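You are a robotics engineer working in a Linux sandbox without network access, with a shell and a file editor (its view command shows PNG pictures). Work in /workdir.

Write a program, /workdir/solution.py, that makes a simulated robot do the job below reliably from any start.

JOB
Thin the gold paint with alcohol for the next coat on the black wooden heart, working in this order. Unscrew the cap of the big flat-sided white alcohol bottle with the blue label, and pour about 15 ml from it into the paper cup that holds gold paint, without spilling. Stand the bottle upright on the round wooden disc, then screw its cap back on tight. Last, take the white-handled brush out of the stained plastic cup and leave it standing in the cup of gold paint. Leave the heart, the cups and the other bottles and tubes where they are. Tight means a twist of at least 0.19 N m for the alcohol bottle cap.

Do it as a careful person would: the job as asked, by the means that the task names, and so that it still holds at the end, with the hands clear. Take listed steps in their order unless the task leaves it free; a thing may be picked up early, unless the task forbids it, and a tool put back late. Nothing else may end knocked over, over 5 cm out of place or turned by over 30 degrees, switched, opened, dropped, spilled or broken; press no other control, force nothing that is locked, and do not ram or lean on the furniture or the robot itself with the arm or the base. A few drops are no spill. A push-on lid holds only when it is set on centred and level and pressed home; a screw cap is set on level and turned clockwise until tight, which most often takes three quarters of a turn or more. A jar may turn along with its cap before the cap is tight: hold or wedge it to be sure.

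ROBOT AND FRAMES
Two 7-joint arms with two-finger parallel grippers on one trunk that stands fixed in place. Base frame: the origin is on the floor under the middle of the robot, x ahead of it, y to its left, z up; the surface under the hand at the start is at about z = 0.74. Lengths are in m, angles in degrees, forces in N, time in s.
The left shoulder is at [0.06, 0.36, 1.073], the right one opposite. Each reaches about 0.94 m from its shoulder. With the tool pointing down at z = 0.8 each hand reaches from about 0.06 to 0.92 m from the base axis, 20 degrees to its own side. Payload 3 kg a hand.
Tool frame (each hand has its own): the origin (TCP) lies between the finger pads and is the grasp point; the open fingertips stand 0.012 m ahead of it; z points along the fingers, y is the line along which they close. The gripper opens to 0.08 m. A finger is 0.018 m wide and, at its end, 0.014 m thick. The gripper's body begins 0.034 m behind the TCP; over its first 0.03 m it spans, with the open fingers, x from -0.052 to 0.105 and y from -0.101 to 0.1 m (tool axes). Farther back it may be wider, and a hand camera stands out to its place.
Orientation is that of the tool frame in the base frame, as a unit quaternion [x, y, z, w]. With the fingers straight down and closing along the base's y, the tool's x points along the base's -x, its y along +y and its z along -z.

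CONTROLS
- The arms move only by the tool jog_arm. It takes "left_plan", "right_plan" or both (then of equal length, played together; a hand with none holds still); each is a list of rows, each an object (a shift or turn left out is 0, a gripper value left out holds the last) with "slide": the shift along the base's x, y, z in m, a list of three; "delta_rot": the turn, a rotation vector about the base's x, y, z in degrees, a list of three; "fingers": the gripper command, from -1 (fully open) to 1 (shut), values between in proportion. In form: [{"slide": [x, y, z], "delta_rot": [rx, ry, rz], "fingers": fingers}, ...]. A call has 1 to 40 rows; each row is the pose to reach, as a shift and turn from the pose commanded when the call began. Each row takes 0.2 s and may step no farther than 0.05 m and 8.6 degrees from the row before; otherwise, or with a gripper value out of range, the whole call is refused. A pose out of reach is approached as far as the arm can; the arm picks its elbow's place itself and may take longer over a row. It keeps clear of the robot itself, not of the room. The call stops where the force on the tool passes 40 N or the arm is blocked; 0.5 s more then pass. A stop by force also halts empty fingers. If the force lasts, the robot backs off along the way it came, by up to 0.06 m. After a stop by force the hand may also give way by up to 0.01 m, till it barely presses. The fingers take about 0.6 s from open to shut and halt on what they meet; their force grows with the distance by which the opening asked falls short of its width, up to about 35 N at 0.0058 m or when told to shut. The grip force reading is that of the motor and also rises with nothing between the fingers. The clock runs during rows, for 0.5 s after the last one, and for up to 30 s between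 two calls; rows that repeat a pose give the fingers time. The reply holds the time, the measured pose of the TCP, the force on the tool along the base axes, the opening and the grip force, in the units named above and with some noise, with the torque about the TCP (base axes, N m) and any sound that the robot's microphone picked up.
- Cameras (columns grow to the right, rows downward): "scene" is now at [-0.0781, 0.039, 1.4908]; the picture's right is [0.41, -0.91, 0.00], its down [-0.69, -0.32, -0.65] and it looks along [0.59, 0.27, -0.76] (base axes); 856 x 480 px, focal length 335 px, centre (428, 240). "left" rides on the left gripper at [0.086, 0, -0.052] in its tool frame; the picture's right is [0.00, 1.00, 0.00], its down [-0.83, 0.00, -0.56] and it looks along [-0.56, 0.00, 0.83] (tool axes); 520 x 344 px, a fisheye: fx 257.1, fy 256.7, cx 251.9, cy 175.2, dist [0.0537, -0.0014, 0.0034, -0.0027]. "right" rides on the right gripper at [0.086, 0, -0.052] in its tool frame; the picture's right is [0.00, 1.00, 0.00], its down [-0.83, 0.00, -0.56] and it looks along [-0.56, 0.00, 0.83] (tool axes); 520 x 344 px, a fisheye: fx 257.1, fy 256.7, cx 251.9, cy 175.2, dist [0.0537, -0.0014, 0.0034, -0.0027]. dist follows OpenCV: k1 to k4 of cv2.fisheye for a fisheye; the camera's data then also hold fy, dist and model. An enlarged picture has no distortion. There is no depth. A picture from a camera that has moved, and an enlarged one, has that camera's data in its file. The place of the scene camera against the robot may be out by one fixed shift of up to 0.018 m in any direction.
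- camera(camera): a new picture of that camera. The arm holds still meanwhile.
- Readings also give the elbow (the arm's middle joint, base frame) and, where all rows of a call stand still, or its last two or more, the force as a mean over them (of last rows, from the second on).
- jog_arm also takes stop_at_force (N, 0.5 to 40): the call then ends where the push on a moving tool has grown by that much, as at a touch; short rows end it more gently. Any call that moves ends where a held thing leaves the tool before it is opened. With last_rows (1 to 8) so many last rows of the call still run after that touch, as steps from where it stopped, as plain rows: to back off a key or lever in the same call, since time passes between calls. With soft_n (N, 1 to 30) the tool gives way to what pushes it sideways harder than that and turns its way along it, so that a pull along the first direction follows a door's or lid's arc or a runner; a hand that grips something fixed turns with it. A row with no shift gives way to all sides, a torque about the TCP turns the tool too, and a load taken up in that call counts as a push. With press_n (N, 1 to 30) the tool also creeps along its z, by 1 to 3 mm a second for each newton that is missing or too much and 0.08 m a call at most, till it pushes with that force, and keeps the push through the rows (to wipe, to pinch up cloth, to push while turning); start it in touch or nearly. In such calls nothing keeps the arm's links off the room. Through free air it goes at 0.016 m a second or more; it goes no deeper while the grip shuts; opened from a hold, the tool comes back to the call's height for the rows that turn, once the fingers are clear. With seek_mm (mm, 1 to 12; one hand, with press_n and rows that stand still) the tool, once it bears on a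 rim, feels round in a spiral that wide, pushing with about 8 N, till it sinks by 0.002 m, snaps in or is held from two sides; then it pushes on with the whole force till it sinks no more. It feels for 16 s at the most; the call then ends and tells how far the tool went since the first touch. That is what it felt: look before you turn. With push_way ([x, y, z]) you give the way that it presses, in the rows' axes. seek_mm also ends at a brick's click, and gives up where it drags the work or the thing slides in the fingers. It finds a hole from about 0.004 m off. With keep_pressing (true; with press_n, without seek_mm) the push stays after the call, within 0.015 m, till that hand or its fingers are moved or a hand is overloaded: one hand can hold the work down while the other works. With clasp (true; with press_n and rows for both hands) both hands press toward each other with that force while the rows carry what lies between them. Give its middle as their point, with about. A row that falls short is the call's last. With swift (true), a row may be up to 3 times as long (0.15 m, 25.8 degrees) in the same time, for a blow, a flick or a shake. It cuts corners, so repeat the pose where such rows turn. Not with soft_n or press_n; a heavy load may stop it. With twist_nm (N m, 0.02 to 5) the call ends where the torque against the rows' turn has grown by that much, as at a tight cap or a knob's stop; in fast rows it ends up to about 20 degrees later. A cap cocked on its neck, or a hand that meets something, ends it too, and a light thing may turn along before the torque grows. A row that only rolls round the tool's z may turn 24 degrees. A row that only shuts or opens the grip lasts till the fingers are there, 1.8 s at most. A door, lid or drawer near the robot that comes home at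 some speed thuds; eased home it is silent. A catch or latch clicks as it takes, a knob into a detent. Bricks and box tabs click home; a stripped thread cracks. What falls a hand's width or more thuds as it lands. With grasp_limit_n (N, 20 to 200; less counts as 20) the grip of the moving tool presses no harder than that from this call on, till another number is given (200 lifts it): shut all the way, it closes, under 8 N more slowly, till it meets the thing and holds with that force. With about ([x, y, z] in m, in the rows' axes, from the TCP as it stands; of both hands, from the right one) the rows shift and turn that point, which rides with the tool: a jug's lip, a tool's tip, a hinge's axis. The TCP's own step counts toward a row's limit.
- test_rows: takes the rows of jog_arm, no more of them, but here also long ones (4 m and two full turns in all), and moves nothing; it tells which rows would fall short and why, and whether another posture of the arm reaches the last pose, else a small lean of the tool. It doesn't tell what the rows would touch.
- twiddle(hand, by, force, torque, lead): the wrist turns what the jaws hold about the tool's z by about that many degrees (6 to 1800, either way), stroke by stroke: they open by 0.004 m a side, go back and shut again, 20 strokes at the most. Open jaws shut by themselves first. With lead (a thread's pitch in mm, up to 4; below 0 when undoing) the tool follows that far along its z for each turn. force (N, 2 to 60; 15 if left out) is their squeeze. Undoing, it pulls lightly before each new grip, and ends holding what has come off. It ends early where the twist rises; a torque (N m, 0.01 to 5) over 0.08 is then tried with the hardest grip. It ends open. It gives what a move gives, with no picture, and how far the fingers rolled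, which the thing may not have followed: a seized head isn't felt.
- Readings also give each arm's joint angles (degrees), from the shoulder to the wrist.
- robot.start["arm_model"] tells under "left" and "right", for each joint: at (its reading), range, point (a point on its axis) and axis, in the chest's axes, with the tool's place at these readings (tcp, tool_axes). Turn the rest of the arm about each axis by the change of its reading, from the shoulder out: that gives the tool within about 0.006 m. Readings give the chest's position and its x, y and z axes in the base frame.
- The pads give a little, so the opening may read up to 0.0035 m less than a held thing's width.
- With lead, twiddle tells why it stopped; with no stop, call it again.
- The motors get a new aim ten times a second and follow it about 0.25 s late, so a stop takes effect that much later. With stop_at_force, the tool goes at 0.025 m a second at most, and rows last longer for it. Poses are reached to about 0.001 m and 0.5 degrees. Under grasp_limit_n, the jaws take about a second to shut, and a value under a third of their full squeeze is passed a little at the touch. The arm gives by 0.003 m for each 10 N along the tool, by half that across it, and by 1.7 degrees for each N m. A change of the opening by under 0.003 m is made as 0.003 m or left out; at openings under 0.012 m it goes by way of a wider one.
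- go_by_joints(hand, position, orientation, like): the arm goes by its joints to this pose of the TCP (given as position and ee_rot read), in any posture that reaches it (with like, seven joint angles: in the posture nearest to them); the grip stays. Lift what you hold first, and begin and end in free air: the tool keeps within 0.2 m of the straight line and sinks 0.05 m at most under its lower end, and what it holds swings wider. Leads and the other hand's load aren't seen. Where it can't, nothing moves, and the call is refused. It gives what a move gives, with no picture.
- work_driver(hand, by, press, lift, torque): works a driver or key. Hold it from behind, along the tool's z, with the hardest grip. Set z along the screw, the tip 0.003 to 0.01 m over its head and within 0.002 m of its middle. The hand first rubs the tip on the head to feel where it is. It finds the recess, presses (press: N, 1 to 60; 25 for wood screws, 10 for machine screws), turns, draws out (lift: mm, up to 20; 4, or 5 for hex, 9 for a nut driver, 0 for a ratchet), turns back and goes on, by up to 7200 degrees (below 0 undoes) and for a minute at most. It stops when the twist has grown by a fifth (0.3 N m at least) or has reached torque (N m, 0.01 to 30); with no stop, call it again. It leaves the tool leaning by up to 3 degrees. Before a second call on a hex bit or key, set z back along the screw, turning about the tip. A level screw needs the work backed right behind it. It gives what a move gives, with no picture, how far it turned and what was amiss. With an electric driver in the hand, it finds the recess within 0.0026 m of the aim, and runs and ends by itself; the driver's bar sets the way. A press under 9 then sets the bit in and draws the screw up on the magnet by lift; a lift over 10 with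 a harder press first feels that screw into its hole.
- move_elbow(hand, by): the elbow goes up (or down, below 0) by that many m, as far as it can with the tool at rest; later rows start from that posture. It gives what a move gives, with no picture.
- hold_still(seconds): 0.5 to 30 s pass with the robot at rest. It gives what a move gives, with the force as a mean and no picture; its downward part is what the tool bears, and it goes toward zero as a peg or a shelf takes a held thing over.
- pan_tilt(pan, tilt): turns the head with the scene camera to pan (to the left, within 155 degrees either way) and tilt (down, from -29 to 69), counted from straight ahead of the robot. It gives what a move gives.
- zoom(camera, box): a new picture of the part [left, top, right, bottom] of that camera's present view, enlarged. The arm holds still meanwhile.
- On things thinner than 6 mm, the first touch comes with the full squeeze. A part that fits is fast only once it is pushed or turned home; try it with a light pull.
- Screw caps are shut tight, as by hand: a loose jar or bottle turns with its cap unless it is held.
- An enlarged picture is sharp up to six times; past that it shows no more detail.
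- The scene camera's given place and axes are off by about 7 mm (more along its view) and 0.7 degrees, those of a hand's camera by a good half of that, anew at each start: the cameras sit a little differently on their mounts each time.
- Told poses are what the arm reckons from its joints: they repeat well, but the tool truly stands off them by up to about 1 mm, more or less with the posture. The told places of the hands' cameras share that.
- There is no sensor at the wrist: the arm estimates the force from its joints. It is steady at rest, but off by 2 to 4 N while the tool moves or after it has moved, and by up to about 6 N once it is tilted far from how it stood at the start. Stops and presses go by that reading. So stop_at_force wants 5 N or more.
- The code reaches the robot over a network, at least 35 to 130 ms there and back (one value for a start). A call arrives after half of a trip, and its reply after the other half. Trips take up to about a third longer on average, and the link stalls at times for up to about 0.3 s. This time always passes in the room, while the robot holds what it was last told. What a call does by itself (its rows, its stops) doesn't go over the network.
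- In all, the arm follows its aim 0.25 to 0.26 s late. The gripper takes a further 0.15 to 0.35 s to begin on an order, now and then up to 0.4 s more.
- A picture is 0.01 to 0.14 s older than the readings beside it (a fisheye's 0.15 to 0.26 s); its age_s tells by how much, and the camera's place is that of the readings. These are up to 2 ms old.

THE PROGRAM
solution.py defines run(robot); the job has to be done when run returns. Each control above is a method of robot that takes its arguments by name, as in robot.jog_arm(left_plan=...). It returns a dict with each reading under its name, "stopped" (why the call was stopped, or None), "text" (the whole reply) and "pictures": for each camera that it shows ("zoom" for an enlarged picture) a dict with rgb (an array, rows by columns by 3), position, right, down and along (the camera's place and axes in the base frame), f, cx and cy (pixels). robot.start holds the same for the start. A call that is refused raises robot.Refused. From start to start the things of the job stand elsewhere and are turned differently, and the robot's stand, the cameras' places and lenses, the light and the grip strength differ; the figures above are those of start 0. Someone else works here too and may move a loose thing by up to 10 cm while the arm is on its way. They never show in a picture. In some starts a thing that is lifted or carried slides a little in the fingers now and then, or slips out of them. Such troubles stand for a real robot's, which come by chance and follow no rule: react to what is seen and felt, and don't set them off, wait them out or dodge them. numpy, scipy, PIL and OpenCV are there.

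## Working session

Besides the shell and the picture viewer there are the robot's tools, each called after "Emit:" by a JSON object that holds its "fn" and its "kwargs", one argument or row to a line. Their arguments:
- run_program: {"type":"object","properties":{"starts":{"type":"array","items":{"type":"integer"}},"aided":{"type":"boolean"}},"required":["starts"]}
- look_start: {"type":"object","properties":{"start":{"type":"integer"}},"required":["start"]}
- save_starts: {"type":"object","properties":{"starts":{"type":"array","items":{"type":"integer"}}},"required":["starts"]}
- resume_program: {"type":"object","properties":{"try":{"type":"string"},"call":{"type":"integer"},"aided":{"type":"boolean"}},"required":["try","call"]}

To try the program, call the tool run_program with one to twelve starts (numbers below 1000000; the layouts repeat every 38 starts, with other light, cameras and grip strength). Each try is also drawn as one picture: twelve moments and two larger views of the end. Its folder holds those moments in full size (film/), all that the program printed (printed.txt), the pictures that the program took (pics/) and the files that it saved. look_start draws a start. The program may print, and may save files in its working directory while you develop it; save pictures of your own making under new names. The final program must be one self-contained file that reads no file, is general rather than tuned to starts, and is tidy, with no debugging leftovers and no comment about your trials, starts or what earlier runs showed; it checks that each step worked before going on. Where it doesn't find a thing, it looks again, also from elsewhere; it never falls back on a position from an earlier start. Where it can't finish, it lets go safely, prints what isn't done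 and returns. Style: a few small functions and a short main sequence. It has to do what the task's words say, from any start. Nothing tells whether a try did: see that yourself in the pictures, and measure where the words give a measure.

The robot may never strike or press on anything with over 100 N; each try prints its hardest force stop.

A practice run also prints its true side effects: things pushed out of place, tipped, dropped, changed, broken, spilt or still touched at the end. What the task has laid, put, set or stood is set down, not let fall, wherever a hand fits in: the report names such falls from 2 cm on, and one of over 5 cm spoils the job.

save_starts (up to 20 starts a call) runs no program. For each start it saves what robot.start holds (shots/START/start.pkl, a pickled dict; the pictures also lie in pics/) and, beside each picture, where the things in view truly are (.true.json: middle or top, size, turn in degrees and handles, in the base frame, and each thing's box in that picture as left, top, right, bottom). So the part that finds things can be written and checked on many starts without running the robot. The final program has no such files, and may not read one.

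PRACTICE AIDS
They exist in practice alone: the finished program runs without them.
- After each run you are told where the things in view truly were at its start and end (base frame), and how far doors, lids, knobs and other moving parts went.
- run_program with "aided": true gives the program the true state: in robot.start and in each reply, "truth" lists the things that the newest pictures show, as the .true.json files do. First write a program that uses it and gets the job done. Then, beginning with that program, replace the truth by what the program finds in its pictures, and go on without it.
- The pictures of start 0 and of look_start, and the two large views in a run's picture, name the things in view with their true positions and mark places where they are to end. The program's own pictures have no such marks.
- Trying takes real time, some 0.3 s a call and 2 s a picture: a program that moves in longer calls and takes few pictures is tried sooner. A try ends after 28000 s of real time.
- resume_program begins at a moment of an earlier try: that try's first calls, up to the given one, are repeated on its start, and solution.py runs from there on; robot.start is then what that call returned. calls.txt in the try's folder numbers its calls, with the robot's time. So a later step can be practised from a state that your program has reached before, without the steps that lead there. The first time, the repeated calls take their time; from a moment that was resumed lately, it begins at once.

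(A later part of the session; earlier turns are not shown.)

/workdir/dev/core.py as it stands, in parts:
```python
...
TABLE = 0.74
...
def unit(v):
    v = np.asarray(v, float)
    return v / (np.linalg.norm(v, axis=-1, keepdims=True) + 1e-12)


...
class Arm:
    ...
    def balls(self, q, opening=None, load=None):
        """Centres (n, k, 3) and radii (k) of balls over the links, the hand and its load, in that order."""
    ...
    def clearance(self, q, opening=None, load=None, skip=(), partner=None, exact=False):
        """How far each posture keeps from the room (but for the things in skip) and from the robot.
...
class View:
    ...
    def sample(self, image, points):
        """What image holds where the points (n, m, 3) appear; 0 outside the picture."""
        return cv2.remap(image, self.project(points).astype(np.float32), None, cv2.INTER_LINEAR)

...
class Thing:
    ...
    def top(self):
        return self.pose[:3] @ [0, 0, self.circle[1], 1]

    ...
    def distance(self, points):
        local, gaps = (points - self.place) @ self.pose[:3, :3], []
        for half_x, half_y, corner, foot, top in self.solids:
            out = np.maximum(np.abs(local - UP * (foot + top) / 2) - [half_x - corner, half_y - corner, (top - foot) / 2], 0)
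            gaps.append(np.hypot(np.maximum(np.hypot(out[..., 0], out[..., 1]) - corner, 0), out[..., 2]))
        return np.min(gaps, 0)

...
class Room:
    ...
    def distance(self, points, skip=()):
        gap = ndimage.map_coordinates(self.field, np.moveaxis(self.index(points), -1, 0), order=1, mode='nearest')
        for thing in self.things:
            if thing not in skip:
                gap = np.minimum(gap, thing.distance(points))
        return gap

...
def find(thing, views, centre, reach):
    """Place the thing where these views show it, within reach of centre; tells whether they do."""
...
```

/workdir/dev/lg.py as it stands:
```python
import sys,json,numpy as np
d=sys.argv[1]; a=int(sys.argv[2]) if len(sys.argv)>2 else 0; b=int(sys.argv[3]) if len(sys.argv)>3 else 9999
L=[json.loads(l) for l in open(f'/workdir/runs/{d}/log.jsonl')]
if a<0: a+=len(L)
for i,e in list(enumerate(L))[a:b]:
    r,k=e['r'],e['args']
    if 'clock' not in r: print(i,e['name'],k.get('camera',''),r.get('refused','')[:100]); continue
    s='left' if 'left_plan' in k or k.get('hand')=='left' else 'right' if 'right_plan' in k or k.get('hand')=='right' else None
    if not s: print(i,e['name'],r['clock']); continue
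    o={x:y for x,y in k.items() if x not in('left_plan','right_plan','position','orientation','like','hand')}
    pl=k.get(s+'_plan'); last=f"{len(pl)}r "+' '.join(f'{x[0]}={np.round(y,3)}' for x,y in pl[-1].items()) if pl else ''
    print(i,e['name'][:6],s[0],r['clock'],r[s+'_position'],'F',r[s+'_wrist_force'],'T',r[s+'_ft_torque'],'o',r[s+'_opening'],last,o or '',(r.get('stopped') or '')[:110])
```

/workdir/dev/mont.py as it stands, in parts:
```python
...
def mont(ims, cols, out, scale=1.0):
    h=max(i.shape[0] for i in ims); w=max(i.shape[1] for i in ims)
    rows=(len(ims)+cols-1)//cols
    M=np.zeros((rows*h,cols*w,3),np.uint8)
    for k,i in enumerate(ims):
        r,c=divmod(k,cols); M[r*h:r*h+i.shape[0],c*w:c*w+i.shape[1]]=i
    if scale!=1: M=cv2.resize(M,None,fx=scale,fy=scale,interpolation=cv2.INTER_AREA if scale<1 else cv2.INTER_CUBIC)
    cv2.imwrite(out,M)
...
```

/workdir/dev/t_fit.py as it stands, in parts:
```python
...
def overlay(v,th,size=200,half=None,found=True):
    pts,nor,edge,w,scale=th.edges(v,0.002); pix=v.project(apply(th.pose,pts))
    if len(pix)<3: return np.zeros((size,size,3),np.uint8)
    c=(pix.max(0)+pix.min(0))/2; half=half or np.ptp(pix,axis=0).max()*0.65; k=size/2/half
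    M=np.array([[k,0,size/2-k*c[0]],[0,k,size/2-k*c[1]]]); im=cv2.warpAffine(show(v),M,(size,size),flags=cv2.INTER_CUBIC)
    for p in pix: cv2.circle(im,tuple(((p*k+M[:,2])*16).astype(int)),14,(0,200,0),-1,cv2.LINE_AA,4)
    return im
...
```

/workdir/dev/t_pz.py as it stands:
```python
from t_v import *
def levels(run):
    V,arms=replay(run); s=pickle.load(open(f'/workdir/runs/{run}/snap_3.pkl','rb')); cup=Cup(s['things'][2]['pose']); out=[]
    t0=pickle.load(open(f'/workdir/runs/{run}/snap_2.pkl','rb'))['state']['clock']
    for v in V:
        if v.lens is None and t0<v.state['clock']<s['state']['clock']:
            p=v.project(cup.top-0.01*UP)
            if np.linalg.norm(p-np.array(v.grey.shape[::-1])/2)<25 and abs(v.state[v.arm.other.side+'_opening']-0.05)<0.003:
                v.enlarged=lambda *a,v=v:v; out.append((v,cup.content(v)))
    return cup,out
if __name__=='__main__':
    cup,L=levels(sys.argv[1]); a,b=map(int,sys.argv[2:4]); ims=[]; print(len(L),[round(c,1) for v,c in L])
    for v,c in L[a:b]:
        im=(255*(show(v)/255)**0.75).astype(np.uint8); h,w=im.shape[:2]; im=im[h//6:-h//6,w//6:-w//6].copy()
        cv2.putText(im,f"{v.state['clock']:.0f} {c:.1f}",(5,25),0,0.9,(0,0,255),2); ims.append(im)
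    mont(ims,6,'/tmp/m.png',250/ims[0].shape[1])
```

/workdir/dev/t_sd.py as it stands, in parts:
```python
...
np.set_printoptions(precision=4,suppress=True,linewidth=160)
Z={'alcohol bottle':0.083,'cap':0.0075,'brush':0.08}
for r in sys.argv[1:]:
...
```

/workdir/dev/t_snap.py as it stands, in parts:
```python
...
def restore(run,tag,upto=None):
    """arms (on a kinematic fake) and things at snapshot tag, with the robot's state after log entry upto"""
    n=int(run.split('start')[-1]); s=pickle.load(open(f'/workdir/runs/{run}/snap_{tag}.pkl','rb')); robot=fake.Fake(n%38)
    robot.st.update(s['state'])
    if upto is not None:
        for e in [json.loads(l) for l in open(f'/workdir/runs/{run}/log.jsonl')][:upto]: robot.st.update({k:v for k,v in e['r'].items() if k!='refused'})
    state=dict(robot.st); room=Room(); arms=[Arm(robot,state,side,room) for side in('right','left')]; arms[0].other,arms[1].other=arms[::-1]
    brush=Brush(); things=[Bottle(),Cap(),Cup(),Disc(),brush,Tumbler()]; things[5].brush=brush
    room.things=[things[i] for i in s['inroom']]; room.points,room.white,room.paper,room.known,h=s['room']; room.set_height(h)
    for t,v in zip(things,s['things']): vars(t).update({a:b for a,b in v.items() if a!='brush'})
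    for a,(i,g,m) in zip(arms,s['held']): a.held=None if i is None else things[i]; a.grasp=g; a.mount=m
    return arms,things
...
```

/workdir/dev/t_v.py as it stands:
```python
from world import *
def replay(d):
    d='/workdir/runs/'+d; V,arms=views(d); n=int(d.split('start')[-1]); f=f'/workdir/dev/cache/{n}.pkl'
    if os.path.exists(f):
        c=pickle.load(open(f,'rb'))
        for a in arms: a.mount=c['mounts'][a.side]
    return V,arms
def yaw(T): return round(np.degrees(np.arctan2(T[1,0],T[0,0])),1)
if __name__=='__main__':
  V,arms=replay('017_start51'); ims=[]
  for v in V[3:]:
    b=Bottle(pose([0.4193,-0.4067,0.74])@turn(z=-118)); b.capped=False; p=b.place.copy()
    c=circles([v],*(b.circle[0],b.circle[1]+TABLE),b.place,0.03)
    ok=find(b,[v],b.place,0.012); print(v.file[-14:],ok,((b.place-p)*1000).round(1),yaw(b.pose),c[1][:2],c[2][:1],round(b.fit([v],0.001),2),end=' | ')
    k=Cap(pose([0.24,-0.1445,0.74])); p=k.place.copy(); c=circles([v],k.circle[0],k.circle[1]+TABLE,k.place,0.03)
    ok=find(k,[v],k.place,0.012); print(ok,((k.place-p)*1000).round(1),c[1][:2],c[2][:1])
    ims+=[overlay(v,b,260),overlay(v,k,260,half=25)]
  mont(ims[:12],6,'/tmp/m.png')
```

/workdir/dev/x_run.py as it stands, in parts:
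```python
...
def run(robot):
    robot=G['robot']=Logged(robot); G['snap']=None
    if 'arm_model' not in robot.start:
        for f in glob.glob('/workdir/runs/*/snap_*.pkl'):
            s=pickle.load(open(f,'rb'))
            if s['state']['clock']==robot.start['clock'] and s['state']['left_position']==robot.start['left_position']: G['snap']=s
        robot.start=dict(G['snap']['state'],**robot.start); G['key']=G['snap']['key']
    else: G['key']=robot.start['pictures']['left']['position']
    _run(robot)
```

```bash
cd /workdir; cat dev/t_pz2.py; cat dev/t_pz3.py; /tmp/py t_pz3.py 026_start46 026_start51 026_start55 026_start61 026_start47
```

```text
from t_pz import *
ims=[]
for r in sys.argv[1:]:
    cup,L=levels(r)
    for v,c in L[-12:]:
        im=(255*(show(v)/255)**0.75).astype(np.uint8); im=cv2.resize(im,(250,250),interpolation=cv2.INTER_AREA)
        cv2.putText(im,f"{r[-2:]} {v.state['clock']:.0f} {c:.1f}",(5,20),0,0.7,(0,0,255),2); ims.append(im)
mont(ims,6,'/tmp/m.png')
from t_v import *
ims=[]
for run in sys.argv[1:]:
    V,arms=replay(run); s=pickle.load(open(f'/workdir/runs/{run}/snap_3.pkl','rb')); cup=Cup(s['things'][2]['pose']); print(run,'paint',s['things'][2].get('paint'),end=' ')
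    n=0
    for v in V:
        if v.lens is None and v.state['clock']>s['state']['clock']:
            p=v.project(cup.top-0.01*UP)
            if np.linalg.norm(p-np.array(v.grey.shape[::-1])/2)<110 and n<2:
                v.enlarged=lambda *a,v=v:v; c2=copy.deepcopy(cup); c2.fit([v],0.004); c=c2.content(v); n+=1
                sl=np.degrees(np.arcsin(unit(v.eye-cup.top)[2])); print(f"t={v.state['clock']:.0f} slope {sl:.0f} {c:.1f}",end='; ')
                im=(255*(show(v)/255)**0.75).astype(np.uint8); im=cv2.resize(im,(375,375),interpolation=cv2.INTER_AREA)
                cv2.putText(im,f"{run[-2:]} {v.state['clock']:.0f} {c:.1f}",(5,20),0,0.7,(0,0,255),2); ims.append(im)
    print()
mont(ims,4,'/tmp/m.png')
026_start46 paint 11.162255801694306 t=1047 slope 45 26.7; t=1064 slope 45 29.2; 
026_start51 paint 10.85249881721589 t=928 slope 60 29.6; t=949 slope 60 28.2; 
026_start55 paint 12.72429409327348 t=995 slope 45 32.5; t=997 slope 45 32.5; 
026_start61 paint 13.039361200582244 
026_start47 paint 13.989903985179938 
```

```bash
cd /workdir; cat dev/t_pz.py; /tmp/py t_pz2.py 026_start55 026_start47
```

```text
from t_v import *
def levels(run):
    V,arms=replay(run); s=pickle.load(open(f'/workdir/runs/{run}/snap_3.pkl','rb')); cup=Cup(s['things'][2]['pose']); out=[]
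    t0=pickle.load(open(f'/workdir/runs/{run}/snap_2.pkl','rb'))['state']['clock']
    for v in V:
        if v.lens is None and t0<v.state['clock']<s['state']['clock']:
            p=v.project(cup.top-0.01*UP)
            if np.linalg.norm(p-np.array(v.grey.shape[::-1])/2)<25 and abs(v.state[v.arm.other.side+'_opening']-0.05)<0.003:
                v.enlarged=lambda *a,v=v:v; out.append((v,cup.content(v)))
    return cup,out
if __name__=='__main__':
    cup,L=levels(sys.argv[1]); a,b=map(int,sys.argv[2:4]); ims=[]; print(len(L),[round(c,1) for v,c in L])
    for v,c in L[a:b]:
        im=(255*(show(v)/255)**0.75).astype(np.uint8); h,w=im.shape[:2]; im=im[h//6:-h//6,w//6:-w//6].copy()
        cv2.putText(im,f"{v.state['clock']:.0f} {c:.1f}",(5,25),0,0.9,(0,0,255),2); ims.append(im)
    mont(ims,6,'/tmp/m.png',250/ims[0].shape[1])
```

View /tmp/m.png

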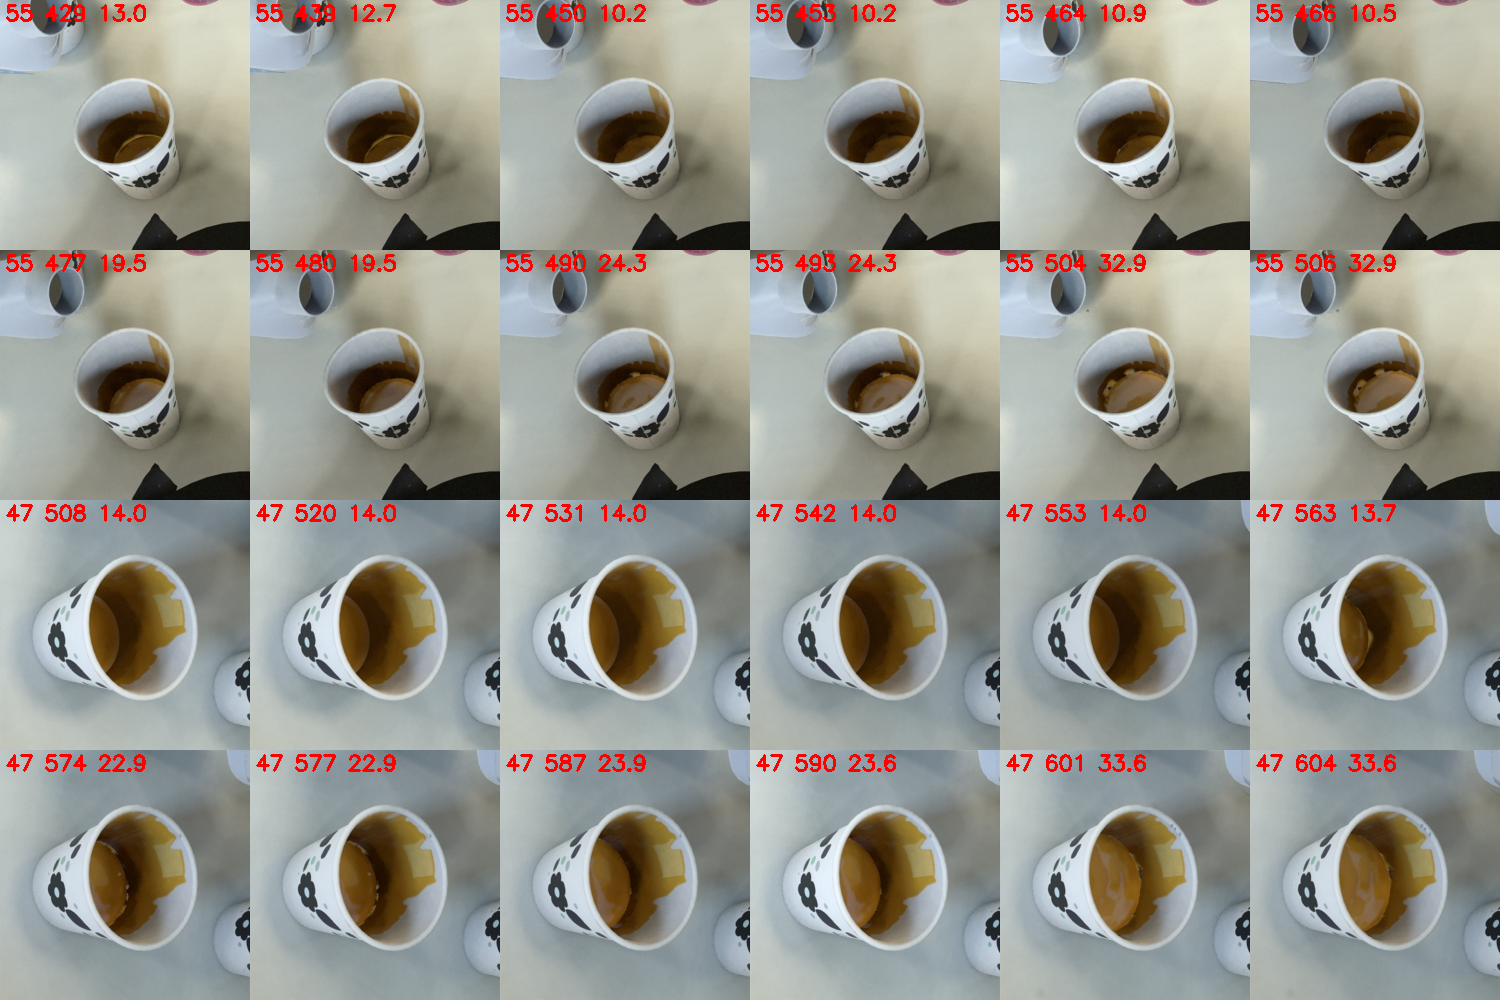

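```bash
cd /workdir; python3 dev/lg.py 026_start47 | awk '($4>226 && $4<275)|| ($3>226 && $3<275)' | cut -c1-200; echo; python3 dev/lg.py 026_start47 | awk '($4>690 && $4<850)|| ($3>690 && $3<850)' | cut -c1-270
```

```text
95 jog_ar l 248.1 [0.3256, 0.5836, 1.2213] F [0.5, 1.1, 0.4] T [-0.05, 0.13, 0.14] o 0.0799 1r f=-1.0  
96 go_by_ l 249.6 [0.346, 0.4982, 1.2306] F [0.2, 0.7, 0.0] T [0.0, 0.4, 0.15] o 0.0799   
97 go_by_ l 250.9 [0.3628, 0.4824, 1.2029] F [1.8, 1.5, -1.0] T [0.0, 0.53, 0.3] o 0.0799   
98 go_by_ l 252.4 [0.4116, 0.4708, 1.1345] F [2.6, 1.8, 0.8] T [-0.17, 0.9, 0.53] o 0.0799   
99 go_by_ l 253.7 [0.4705, 0.418, 1.085] F [2.0, 2.6, 1.7] T [-0.03, 0.96, 0.53] o 0.0799   
100 go_by_ l 255.2 [0.5429, 0.2089, 0.9961] F [-0.2, 1.8, 3.3] T [-0.25, 0.91, 0.48] o 0.0799   
101 go_by_ l 256.6 [0.4771, 0.0066, 0.9285] F [-1.6, 1.2, 3.8] T [-0.07, 0.72, 0.33] o 0.0799   
102 go_by_ l 258.0 [0.3229, -0.1133, 0.8777] F [-2.8, -0.2, 3.0] T [-0.08, 0.17, 0.23] o 0.0799   stopped (left hand): the force on the tool passed its limit at 44 N (the readings are from after the s
103 hold_still 259.6
104 jog_ar r 260.4 [0.3258, -0.5832, 1.2211] F [-1.4, -0.3, -0.7] T [0.15, 0.02, 0.14] o 0.0795 1r f=-1.0  
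105 jog_ar l 261.1 [0.3237, -0.1126, 0.878] F [-2.8, 0.4, 3.0] T [-0.1, 0.29, 0.31] o 0.0799 1r f=-1.0  
106 go_by_ l 263.4 [0.4574, 0.1025, 0.9834] F [0.3, -0.1, 4.2] T [-0.22, 0.72, 0.54] o 0.0799   
107 go_by_ l 265.1 [0.4648, 0.2415, 1.0489] F [1.2, 0.9, 2.1] T [-0.05, 0.89, 0.41] o 0.0799   
108 go_by_ l 266.6 [0.4501, 0.376, 1.1211] F [1.4, 1.9, 0.2] T [0.06, 0.57, 0.45] o 0.0799   
109 go_by_ l 268.7 [0.3938, 0.5133, 1.185] F [0.9, 1.6, -1.5] T [0.11, 0.18, 0.12] o 0.0799   
110 go_by_ l 269.8 [0.3261, 0.5829, 1.2209] F [-0.1, 1.3, -1.2] T [-0.05, 0.12, 0.17] o 0.0799   

351 go_by_ r 691.1 [0.4994, -0.1151, 0.8637] F [-0.8, 0.3, -1.0] T [-0.06, -0.21, 0.02] o 0.0281   
352 go_by_ r 692.4 [0.4214, -0.0094, 0.9085] F [-1.2, -0.5, -1.5] T [0.02, -0.16, -0.2] o 0.0281   
353 go_by_ r 693.7 [0.3282, 0.0378, 0.9486] F [-1.1, 0.8, 0.5] T [0.15, -0.29, -0.1] o 0.0281   
354 go_by_ r 695.8 [0.2502, 0.0285, 0.9792] F [-1.6, 0.0, -0.9] T [0.1, -0.18, 0.04] o 0.0281   
355 go_by_ r 696.7 [0.2405, 0.0205, 0.9837] F [-1.3, 0.4, -1.0] T [0.0, 0.02, -0.07] o 0.0281   
356 hold_still 697.8
359 hold_still 699.5
362 hold_still 700.8
364 jog_ar r 703.2 [0.2403, 0.0214, 0.9431] F [-1.0, 0.6, -1.2] T [0.01, -0.35, -0.06] o 0.0281 5r s=[-0.    0.   -0.04] d=[ 0.11  -0.033 -0.992]  
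365 jog_ar r 706.1 [0.2403, 0.0213, 0.9256] F [-0.6, -1.1, 0.1] T [0.21, 0.14, 0.16] o 0.0281 17r s=[ 0.     0.    -0.032] d=[0. 0. 0.] {'stop_at_force': 6} stopped in row 11 (right hand): the force on the tool changed by as much as was asked; the commanded pose now 
366 jog_ar r 707.4 [0.2402, 0.0217, 0.9256] F [-1.3, -1.9, 0.5] T [0.34, 0.06, 0.06] o 0.0281 8r s=[ 0.     0.    -0.014] d=[0. 0. 0.] {'stop_at_force': 6} stopped in row 3 (right hand): the force on the tool changed by as much as was asked; the commanded pose now l
367 jog_ar r 723.4 [0.2369, 0.0252, 0.9178] F [-0.1, 0.2, 1.5] T [0.17, -0.2, 0.24] o 0.0281 1r s=[0. 0. 0.] d=[0. 0. 0.] {'press_n': 8, 'seek_mm': 5, 'push_way': [0, 0, -1]} stopped in row 1 (right hand): it sank and bears again, or is held from two sides; the commande
368 jog_ar r 724.2 [0.237, 0.0252, 0.9178] F [-0.4, 0.4, 1.0] T [0.17, -0.19, 0.23] o 0.0281 1r f=1.0  
369 jog_ar r 726.4 [0.2373, 0.0259, 0.9175] F [0.6, -2.6, 28.3] T [0.06, -0.09, 0.17] o 0.0281 8r s=[0. 0. 0.] d=[0. 0. 0.] {'press_n': 30, 'push_way': [0, 0, -1]} 
370 jog_ar r 734.9 [0.2446, 0.023, 0.916] F [-3.0, 3.7, 24.8] T [0.07, -0.18, -0.18] o 0.0281 40r s=[ 0.009 -0.005 -0.001] d=[  -0.      -0.    -117.273] {'twist_nm': 0.3, 'press_n': 30, 'push_way': [0, 0, -1]} 
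371 jog_ar r 735.8 [0.2451, 0.0232, 0.9159] F [-1.6, 2.6, 31.3] T [0.15, -0.05, -0.02] o 0.0281 1r s=[ 0. -0. -0.] d=[-0.    -0.    -2.727] {'twist_nm': 0.3, 'press_n': 30, 'push_way': [0, 0, -1]} 
372 jog_ar r 738.0 [0.2461, 0.02, 0.9162] F [-2.5, 1.0, 3.8] T [0.25, -0.22, -0.11] o 0.0281 8r s=[0. 0. 0.] d=[0. 0. 0.] {'press_n': 4, 'push_way': [0, 0, -1]} 
373 jog_ar r 739.1 [0.2463, 0.0201, 0.9151] F [-1.3, 0.0, 0.5] T [0.18, -0.23, -0.13] o 0.0422 1r f=-0.05  
374 hold_still 740.2
377 jog_ar r 741.3 [0.2463, 0.0201, 0.9152] F [-1.3, 0.0, 0.5] T [0.18, -0.23, -0.14] o 0.0422 1r f=-0.05  
378 jog_ar r 748.1 [0.2393, 0.0208, 0.9431] F [-2.0, -1.5, 0.9] T [-0.04, -0.44, 0.0] o 0.0422 31r s=[-0.006  0.001  0.028] d=[-9.80000e-02  3.12000e-01  1.34979e+02]  
379 jog_ar r 752.4 [0.2402, 0.021, 0.9139] F [-2.4, 0.9, -1.1] T [-0.04, -0.25, -0.02] o 0.0422 19r s=[ 0.001  0.001 -0.03 ] d=[ 1.29000e-01  5.00000e-02 -1.19758e+02]  
380 jog_ar r 754.1 [0.2402, 0.021, 0.9138] F [-2.4, 0.9, -1.1] T [-0.02, -0.23, -0.03] o 0.0281 1r f=1.0  
381 jog_ar r 758.9 [0.2411, 0.0219, 0.9148] F [-1.5, -1.0, 0.3] T [0.31, -0.02, -0.05] o 0.0281 21r s=[0.    0.001 0.001] d=[ -0.  -0. 120.]  
382 jog_ar r 760.0 [0.2411, 0.0219, 0.9149] F [-1.4, -1.6, 0.6] T [0.39, -0.01, -0.01] o 0.0422 1r f=-0.05  
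383 jog_ar r 764.0 [0.2398, 0.0208, 0.9142] F [-1.7, -0.8, -0.8] T [0.14, -0.33, 0.19] o 0.0422 17r s=[-0.001 -0.001 -0.   ] d=[ 1.79000e-01 -8.00000e-02 -1.20115e+02]  
384 jog_ar r 765.6 [0.2396, 0.021, 0.9141] F [-1.8, -0.9, -0.7] T [0.16, -0.36, 0.15] o 0.0278 1r f=1.0  
385 jog_ar r 770.8 [0.2407, 0.0213, 0.9146] F [-1.6, -0.3, -0.2] T [0.04, -0.11, -0.02] o 0.0278 22r s=[ 0.001 -0.     0.001] d=[ -0.   0. 120.]  
386 jog_ar r 771.9 [0.2409, 0.0211, 0.9158] F [-1.3, -0.2, -0.4] T [0.03, -0.18, -0.05] o 0.0418 1r f=-0.05  
387 jog_ar r 775.9 [0.2403, 0.0209, 0.9152] F [-2.8, -0.1, -1.0] T [0.15, -0.43, 0.06] o 0.0418 17r s=[-0.001  0.    -0.   ] d=[   0.209    0.229 -119.871]  
388 jog_ar r 777.5 [0.2403, 0.0209, 0.9152] F [-2.7, 0.1, -1.1] T [0.13, -0.43, 0.06] o 0.0281 1r f=1.0  
389 jog_ar r 782.5 [0.2405, 0.0221, 0.9152] F [-1.6, -1.1, -0.4] T [0.1, -0.29, 0.01] o 0.0281 22r s=[0.    0.001 0.001] d=[  0.   0. 120.]  
390 jog_ar r 783.5 [0.2405, 0.0221, 0.9163] F [-1.4, -0.4, -0.5] T [-0.07, -0.27, -0.07] o 0.0422 1r f=-0.05  
391 jog_ar r 787.5 [0.24, 0.0213, 0.9162] F [-1.8, -1.6, -0.3] T [0.2, -0.46, 0.09] o 0.0422 17r s=[-0.    -0.001  0.   ] d=[  -0.389   -0.149 -120.341]  
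392 jog_ar r 789.1 [0.2399, 0.0213, 0.9162] F [-1.6, -1.1, 0.2] T [0.19, -0.41, 0.08] o 0.0281 1r f=1.0  
393 jog_ar r 794.0 [0.2399, 0.0213, 0.9165] F [-1.0, -0.2, -0.4] T [0.03, 0.03, -0.1] o 0.0281 21r s=[ 0.    -0.     0.001] d=[  0.  -0. 120.]  
394 jog_ar r 795.0 [0.24, 0.0213, 0.9175] F [-0.8, -0.2, -0.6] T [0.09, 0.0, -0.09] o 0.0422 1r f=-0.05  
395 jog_ar r 799.0 [0.2398, 0.0208, 0.9171] F [-1.9, 0.6, -0.8] T [-0.16, -0.27, -0.16] o 0.0422 17r s=[ 0.  0. -0.] d=[ 9.90000e-02 -2.59000e-01 -1.19758e+02]  
396 jog_ar r 800.5 [0.2398, 0.0208, 0.917] F [-1.8, 0.7, -0.8] T [-0.17, -0.22, -0.14] o 0.0281 1r f=1.0  
397 jog_ar r 805.5 [0.2412, 0.0217, 0.9178] F [-1.3, -0.9, 0.1] T [0.03, -0.2, 0.09] o 0.0281 22r s=[0.001 0.    0.001] d=[ -0.   0. 120.]  
398 jog_ar r 808.2 [0.2413, 0.0216, 0.938] F [-2.0, 0.2, -4.1] T [0.08, -0.21, -0.37] o 0.0281 11r s=[0.   0.   0.02] d=[0. 0. 0.] {'stop_at_force': 9} 
399 jog_ar r 809.6 [0.2408, 0.0211, 0.9535] F [-1.7, -0.7, -4.0] T [0.21, -0.31, -0.09] o 0.0281 4r s=[0.    0.    0.015] d=[0. 0. 0.]  
400 jog_ar r 810.4 [0.2413, 0.0219, 0.9678] F [-1.7, -0.4, -3.1] T [0.2, -0.21, -0.1] o 0.0281 1r s=[0.001 0.001 0.014] d=[0. 0. 0.]  
401 hold_still 811.9
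402 jog_ar l 812.7 [0.326, 0.5832, 1.221] F [0.9, 1.0, 0.1] T [-0.03, 0.16, 0.17] o 0.0795 1r f=-1.0  
403 go_by_ r 825.5 [0.185, 0.1124, 0.9425] F [-2.1, -0.5, -1.1] T [0.24, -0.61, -0.03] o 0.0281   
404 go_by_ r 826.7 [0.1859, 0.1631, 0.9206] F [-1.3, -0.3, -1.6] T [0.1, -0.38, -0.16] o 0.0281   
405 go_by_ r 827.9 [0.2422, 0.1924, 0.9024] F [-2.6, -0.9, 3.4] T [0.01, -0.15, -0.02] o 0.0281   
406 go_by_ r 829.2 [0.3186, 0.2065, 0.8787] F [-2.8, 0.0, 2.4] T [0.12, 0.16, 0.1] o 0.0281   
407 go_by_ r 830.5 [0.3706, 0.2144, 0.8527] F [-2.4, -1.2, 2.0] T [0.08, 0.03, 0.18] o 0.0281   
408 go_by_ r 831.7 [0.3863, 0.2237, 0.8239] F [-1.7, -1.1, 1.2] T [0.38, -0.3, 0.01] o 0.0281   
409 go_by_ r 832.5 [0.3844, 0.2273, 0.8145] F [-2.2, -0.8, 2.9] T [0.4, -0.09, 0.01] o 0.0281   
410 jog_ar r 833.7 [0.3855, 0.2271, 0.7934] F [-1.2, -0.7, 2.2] T [0.25, -0.17, 0.01] o 0.0281 3r s=[ 0.001  0.    -0.021] d=[-0.428 -0.446 -0.09 ]  
411 jog_ar r 836.1 [0.3857, 0.2279, 0.7816] F [-1.2, -0.7, -2.0] T [0.24, -0.23, -0.08] o 0.0278 28r s=[ 0.     0.    -0.055] d=[0. 0. 0.] {'stop_at_force': 6} stopped in row 9 (right hand): the force on the tool changed by as much as was asked; the commanded pose now l
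412 jog_ar r 837.4 [0.3858, 0.2278, 0.7814] F [-1.5, -0.9, -1.5] T [0.21, -0.36, -0.07] o 0.0278 22r s=[-0.    -0.001 -0.043] d=[-0.161 -0.021 -0.   ] {'stop_at_force': 6} stopped in row 3 (right hand): the force on the tool changed by as much as was asked; the commande
413 jog_ar r 838.5 [0.3861, 0.2268, 0.7814] F [-0.9, -0.9, -1.1] T [0.15, -0.12, -0.11] o 0.05 1r f=-0.25  
414 jog_ar r 840.3 [0.385, 0.2271, 0.8509] F [-1.9, 0.7, -0.2] T [0.13, -0.3, -0.24] o 0.05 6r s=[-0.    0.    0.07] d=[0. 0. 0.]  
415 go_by_ r 843.1 [0.5504, -0.1025, 1.1126] F [-1.8, -1.1, -0.6] T [0.44, -0.31, 0.18] o 0.05   
416 go_by_ r 844.8 [0.4986, -0.3967, 1.2105] F [-2.3, -0.1, -0.4] T [-0.08, -0.3, -0.05] o 0.05   
417 go_by_ r 847.2 [0.3261, -0.5832, 1.2213] F [-1.8, 0.2, -2.1] T [-0.07, -0.18, -0.03] o 0.05   
```

View /workdir/runs/026_start47/film.png

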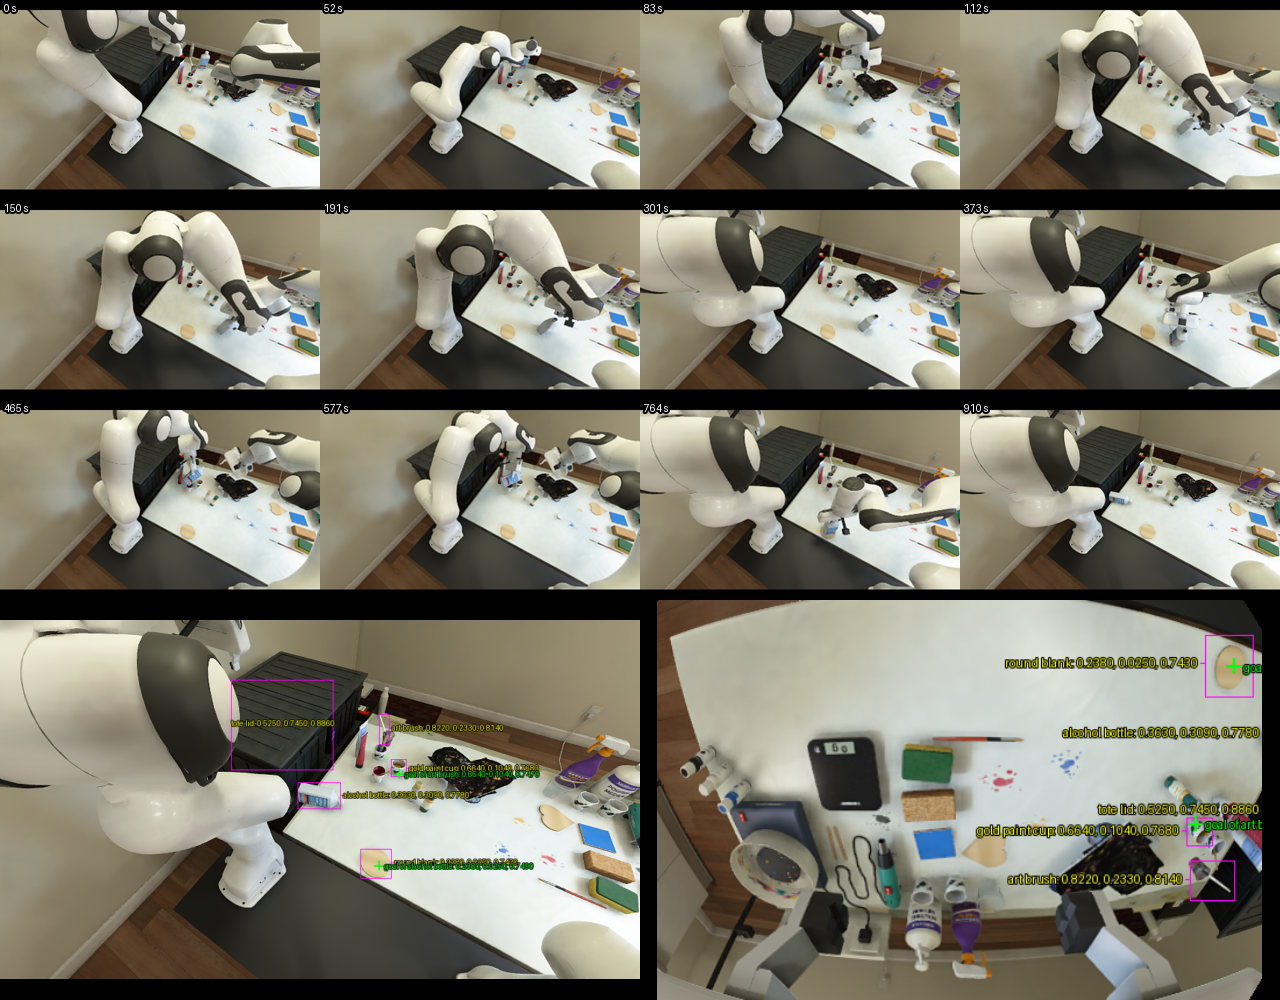

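```bash
cd /workdir; cat > dev/t_c.py <<'E'
from t_snap import *
ims=[]
for run,t0,t1 in(('026_start47',690,702),('026_start55',600,765),('026_start46',700,850)):
    arms,things=restore(run,4); V,_=replay(run); b=things[0]
    L=[json.loads(l) for l in open(f'/workdir/runs/{run}/log.jsonl')]
    def tr(clock):
        out=None;c=0
        for e in L:
            c=e['r'].get('clock',c)
            if c>clock+0.1: break
            for t in e['r'].get('truth') or []:
                if t['name']=='alcohol bottle': out=t
        return out
    print(run,'snap',b.place,yaw(b.pose),b.floor)
    for i,v in enumerate(V):
        if t0<v.state['clock']<t1 and 'zoom' in v.file and v.sample(v.clear,b.top[None,None])>0.5:
            t=copy.deepcopy(b); views=[V[i-1],v]; ok=find(t,views,t.place,0.012); T=tr(v.state['clock'])
            print(v.file[-12:],v.state['clock'],ok,t.place,yaw(t.pose),'true',T['centre'],T['yaw'],T['tilt'],'slope',round(np.degrees(np.arcsin(unit(v.eye-b.top)[2]))))
            ims.append(overlay(v,t,380))
mont(ims[:8],4,'/tmp/m.png')
arms,things=restore('026_start47',2,103); a=arms[1]; print(a.joints,a.pose); c,r=a.balls(a.joints); print(np.column_stack([c[0],r,a.room.distance(c[0])-r,c[0][:,2]-r-TABLE])[:13]); print(a.clearance(a.joints),things[0].place,things[1].place)
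L=[json.loads(l) for l in open(f'/workdir/runs/026_start47/log.jsonl')]
for e in L[100:103]: print(e['args'],e['r']['left_joint angles'],e['r']['left_position'])
E
/tmp/py t_c.py
```

```text
026_start47 snap [0.2404 0.0211 0.746 ] -167.2 0.746
399_zoom.png 697.8 True [0.2401 0.0206 0.746 ] -168.2 true [0.24, 0.021, 0.829] -167.0 0 slope 54
402_zoom.png 699.5 True [0.2401 0.0207 0.746 ] -167.4 true [0.24, 0.021, 0.829] -167.0 0 slope 54
026_start55 snap [ 0.9087 -0.3567  0.746 ] 45.2 0.746
374_zoom.png 607.1 True [ 0.9094 -0.3567  0.746 ] 44.6 true [0.909, -0.357, 0.829] 45.0 0 slope 74
377_zoom.png 608.6 True [ 0.9093 -0.3567  0.746 ] 44.8 true [0.909, -0.357, 0.829] 45.0 0 slope 74
417_zoom.png 695.7 True [ 0.9076 -0.3587  0.746 ] 43.7 true [0.907, -0.358, 0.829] 44.0 0 slope 74
420_zoom.png 697.5 True [ 0.9076 -0.3587  0.746 ] 43.9 true [0.907, -0.358, 0.829] 44.0 0 slope 74
452_zoom.png 758.0 True [ 0.9072 -0.3585  0.746 ] 43.9 true [0.907, -0.358, 0.829] 44.0 0 slope 75
455_zoom.png 759.7 True [ 0.9072 -0.3585  0.746 ] 44.1 true [0.907, -0.358, 0.829] 44.0 0 slope 75
026_start46 snap [0.3598 0.0068 0.746 ] 150.2 0.746
406_zoom.png 713.7 True [0.3598 0.0068 0.746 ] 150.8 true [0.359, 0.007, 0.829] 150.0 0 slope 56
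412_zoom.png 719.4 True [0.3598 0.0071 0.746 ] 150.8 true [0.36, 0.007, 0.829] 150.0 0 slope 56
415_zoom.png 720.8 True [0.3597 0.0072 0.746 ] 151.2 true [0.36, 0.007, 0.829] 150.0 0 slope 56
485_zoom.png 837.5 True [0.3599 0.0063 0.746 ] 150.8 true [0.36, 0.007, 0.829] 150.0 0 slope 55
[ -65.8  -22.3  133.4  137.7 -137.1   32.8 -180.3] [[-0.4232  0.5316  0.7337  0.3229]
 [ 0.1773  0.8427 -0.5084 -0.1133]
 [-0.8885 -0.0851 -0.4509  0.8777]
 [ 0.      0.      0.      1.    ]]
[[ 0.0051  0.3846  1.0729  0.08    0.0629  0.2529]
 [ 0.1145  0.3354  1.0729  0.08    0.0301  0.2529]
 [ 0.0106  0.2506  1.3653  0.07    0.0741  0.5553]
 [ 0.0935  0.1964  1.3589  0.072   0.0737  0.5469]
 [-0.0058  0.1599  1.3286  0.072   0.0937  0.5166]
 [ 0.0651  0.1007  1.3672  0.065   0.1089  0.5622]
 [ 0.0921  0.0773  1.307   0.062   0.127   0.505 ]
 [ 0.1179  0.0614  1.255   0.06    0.1429  0.455 ]
 [ 0.1622  0.0751  1.1997  0.052   0.156   0.4077]
 [ 0.1997  0.0778  1.1457  0.046   0.1768  0.3597]
 [ 0.2281  0.0661  1.0932  0.05    0.1671  0.3032]
 [ 0.2475  0.0401  1.0423  0.062   0.1696  0.2403]
 [ 0.2131 -0.0147  1.0482  0.058   0.185   0.2502]]
[0.0142] [ 0.3618 -0.1724  0.74  ] [ 0.516 -0.252  0.74 ]
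{'hand': 'left', 'position': [0.5433139260518542, 0.20872798056717357, 0.9957057891278993], 'orientation': [-0.5807699395438994, 0.43468501651917413, -0.20301308539271004, 0.6576784175379583], 'like': [-64.38335632370665, -31.37443686298591, 100.38684667967995, 143.63913032069075, -88.04525129709492, 52.848010888319955, -136.29889513534818]} [-63.9, -32.7, 99.8, 143.7, -87.2, 51.8, -136.5] [0.5429, 0.2089, 0.9961]
{'hand': 'left', 'position': [0.47704646795754635, 0.006669716937097281, 0.9287726655878759], 'orientation': [-0.23247926605874916, 0.7588232233965787, -0.18979328224380737, 0.5780304632992397], 'like': [-68.9814521160528, -23.771533546633925, 120.75522568140745, 139.12114234373976, -113.2842543710526, 43.5219196754335, -161.02571490932064]} [-65.0, -27.2, 116.6, 138.7, -112.4, 40.5, -159.4] [0.4771, 0.0066, 0.9285]
{'hand': 'left', 'position': [0.29647872627531024, -0.11960759347633321, 0.8589999999999992], 'orientation': [0.28853879716427966, 0.8165447706837579, -0.1665879522144475, 0.4714323431596488], 'like': [-73.70059592983873, -21.206834251389257, 143.2543389569739, 137.6353285173059, -139.89619561224433, 32.536640575749196, -186.70634670014297]} [-65.8, -22.3, 133.4, 137.7, -137.1, 32.8, -180.3] [0.3229, -0.1133, 0.8777]
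```

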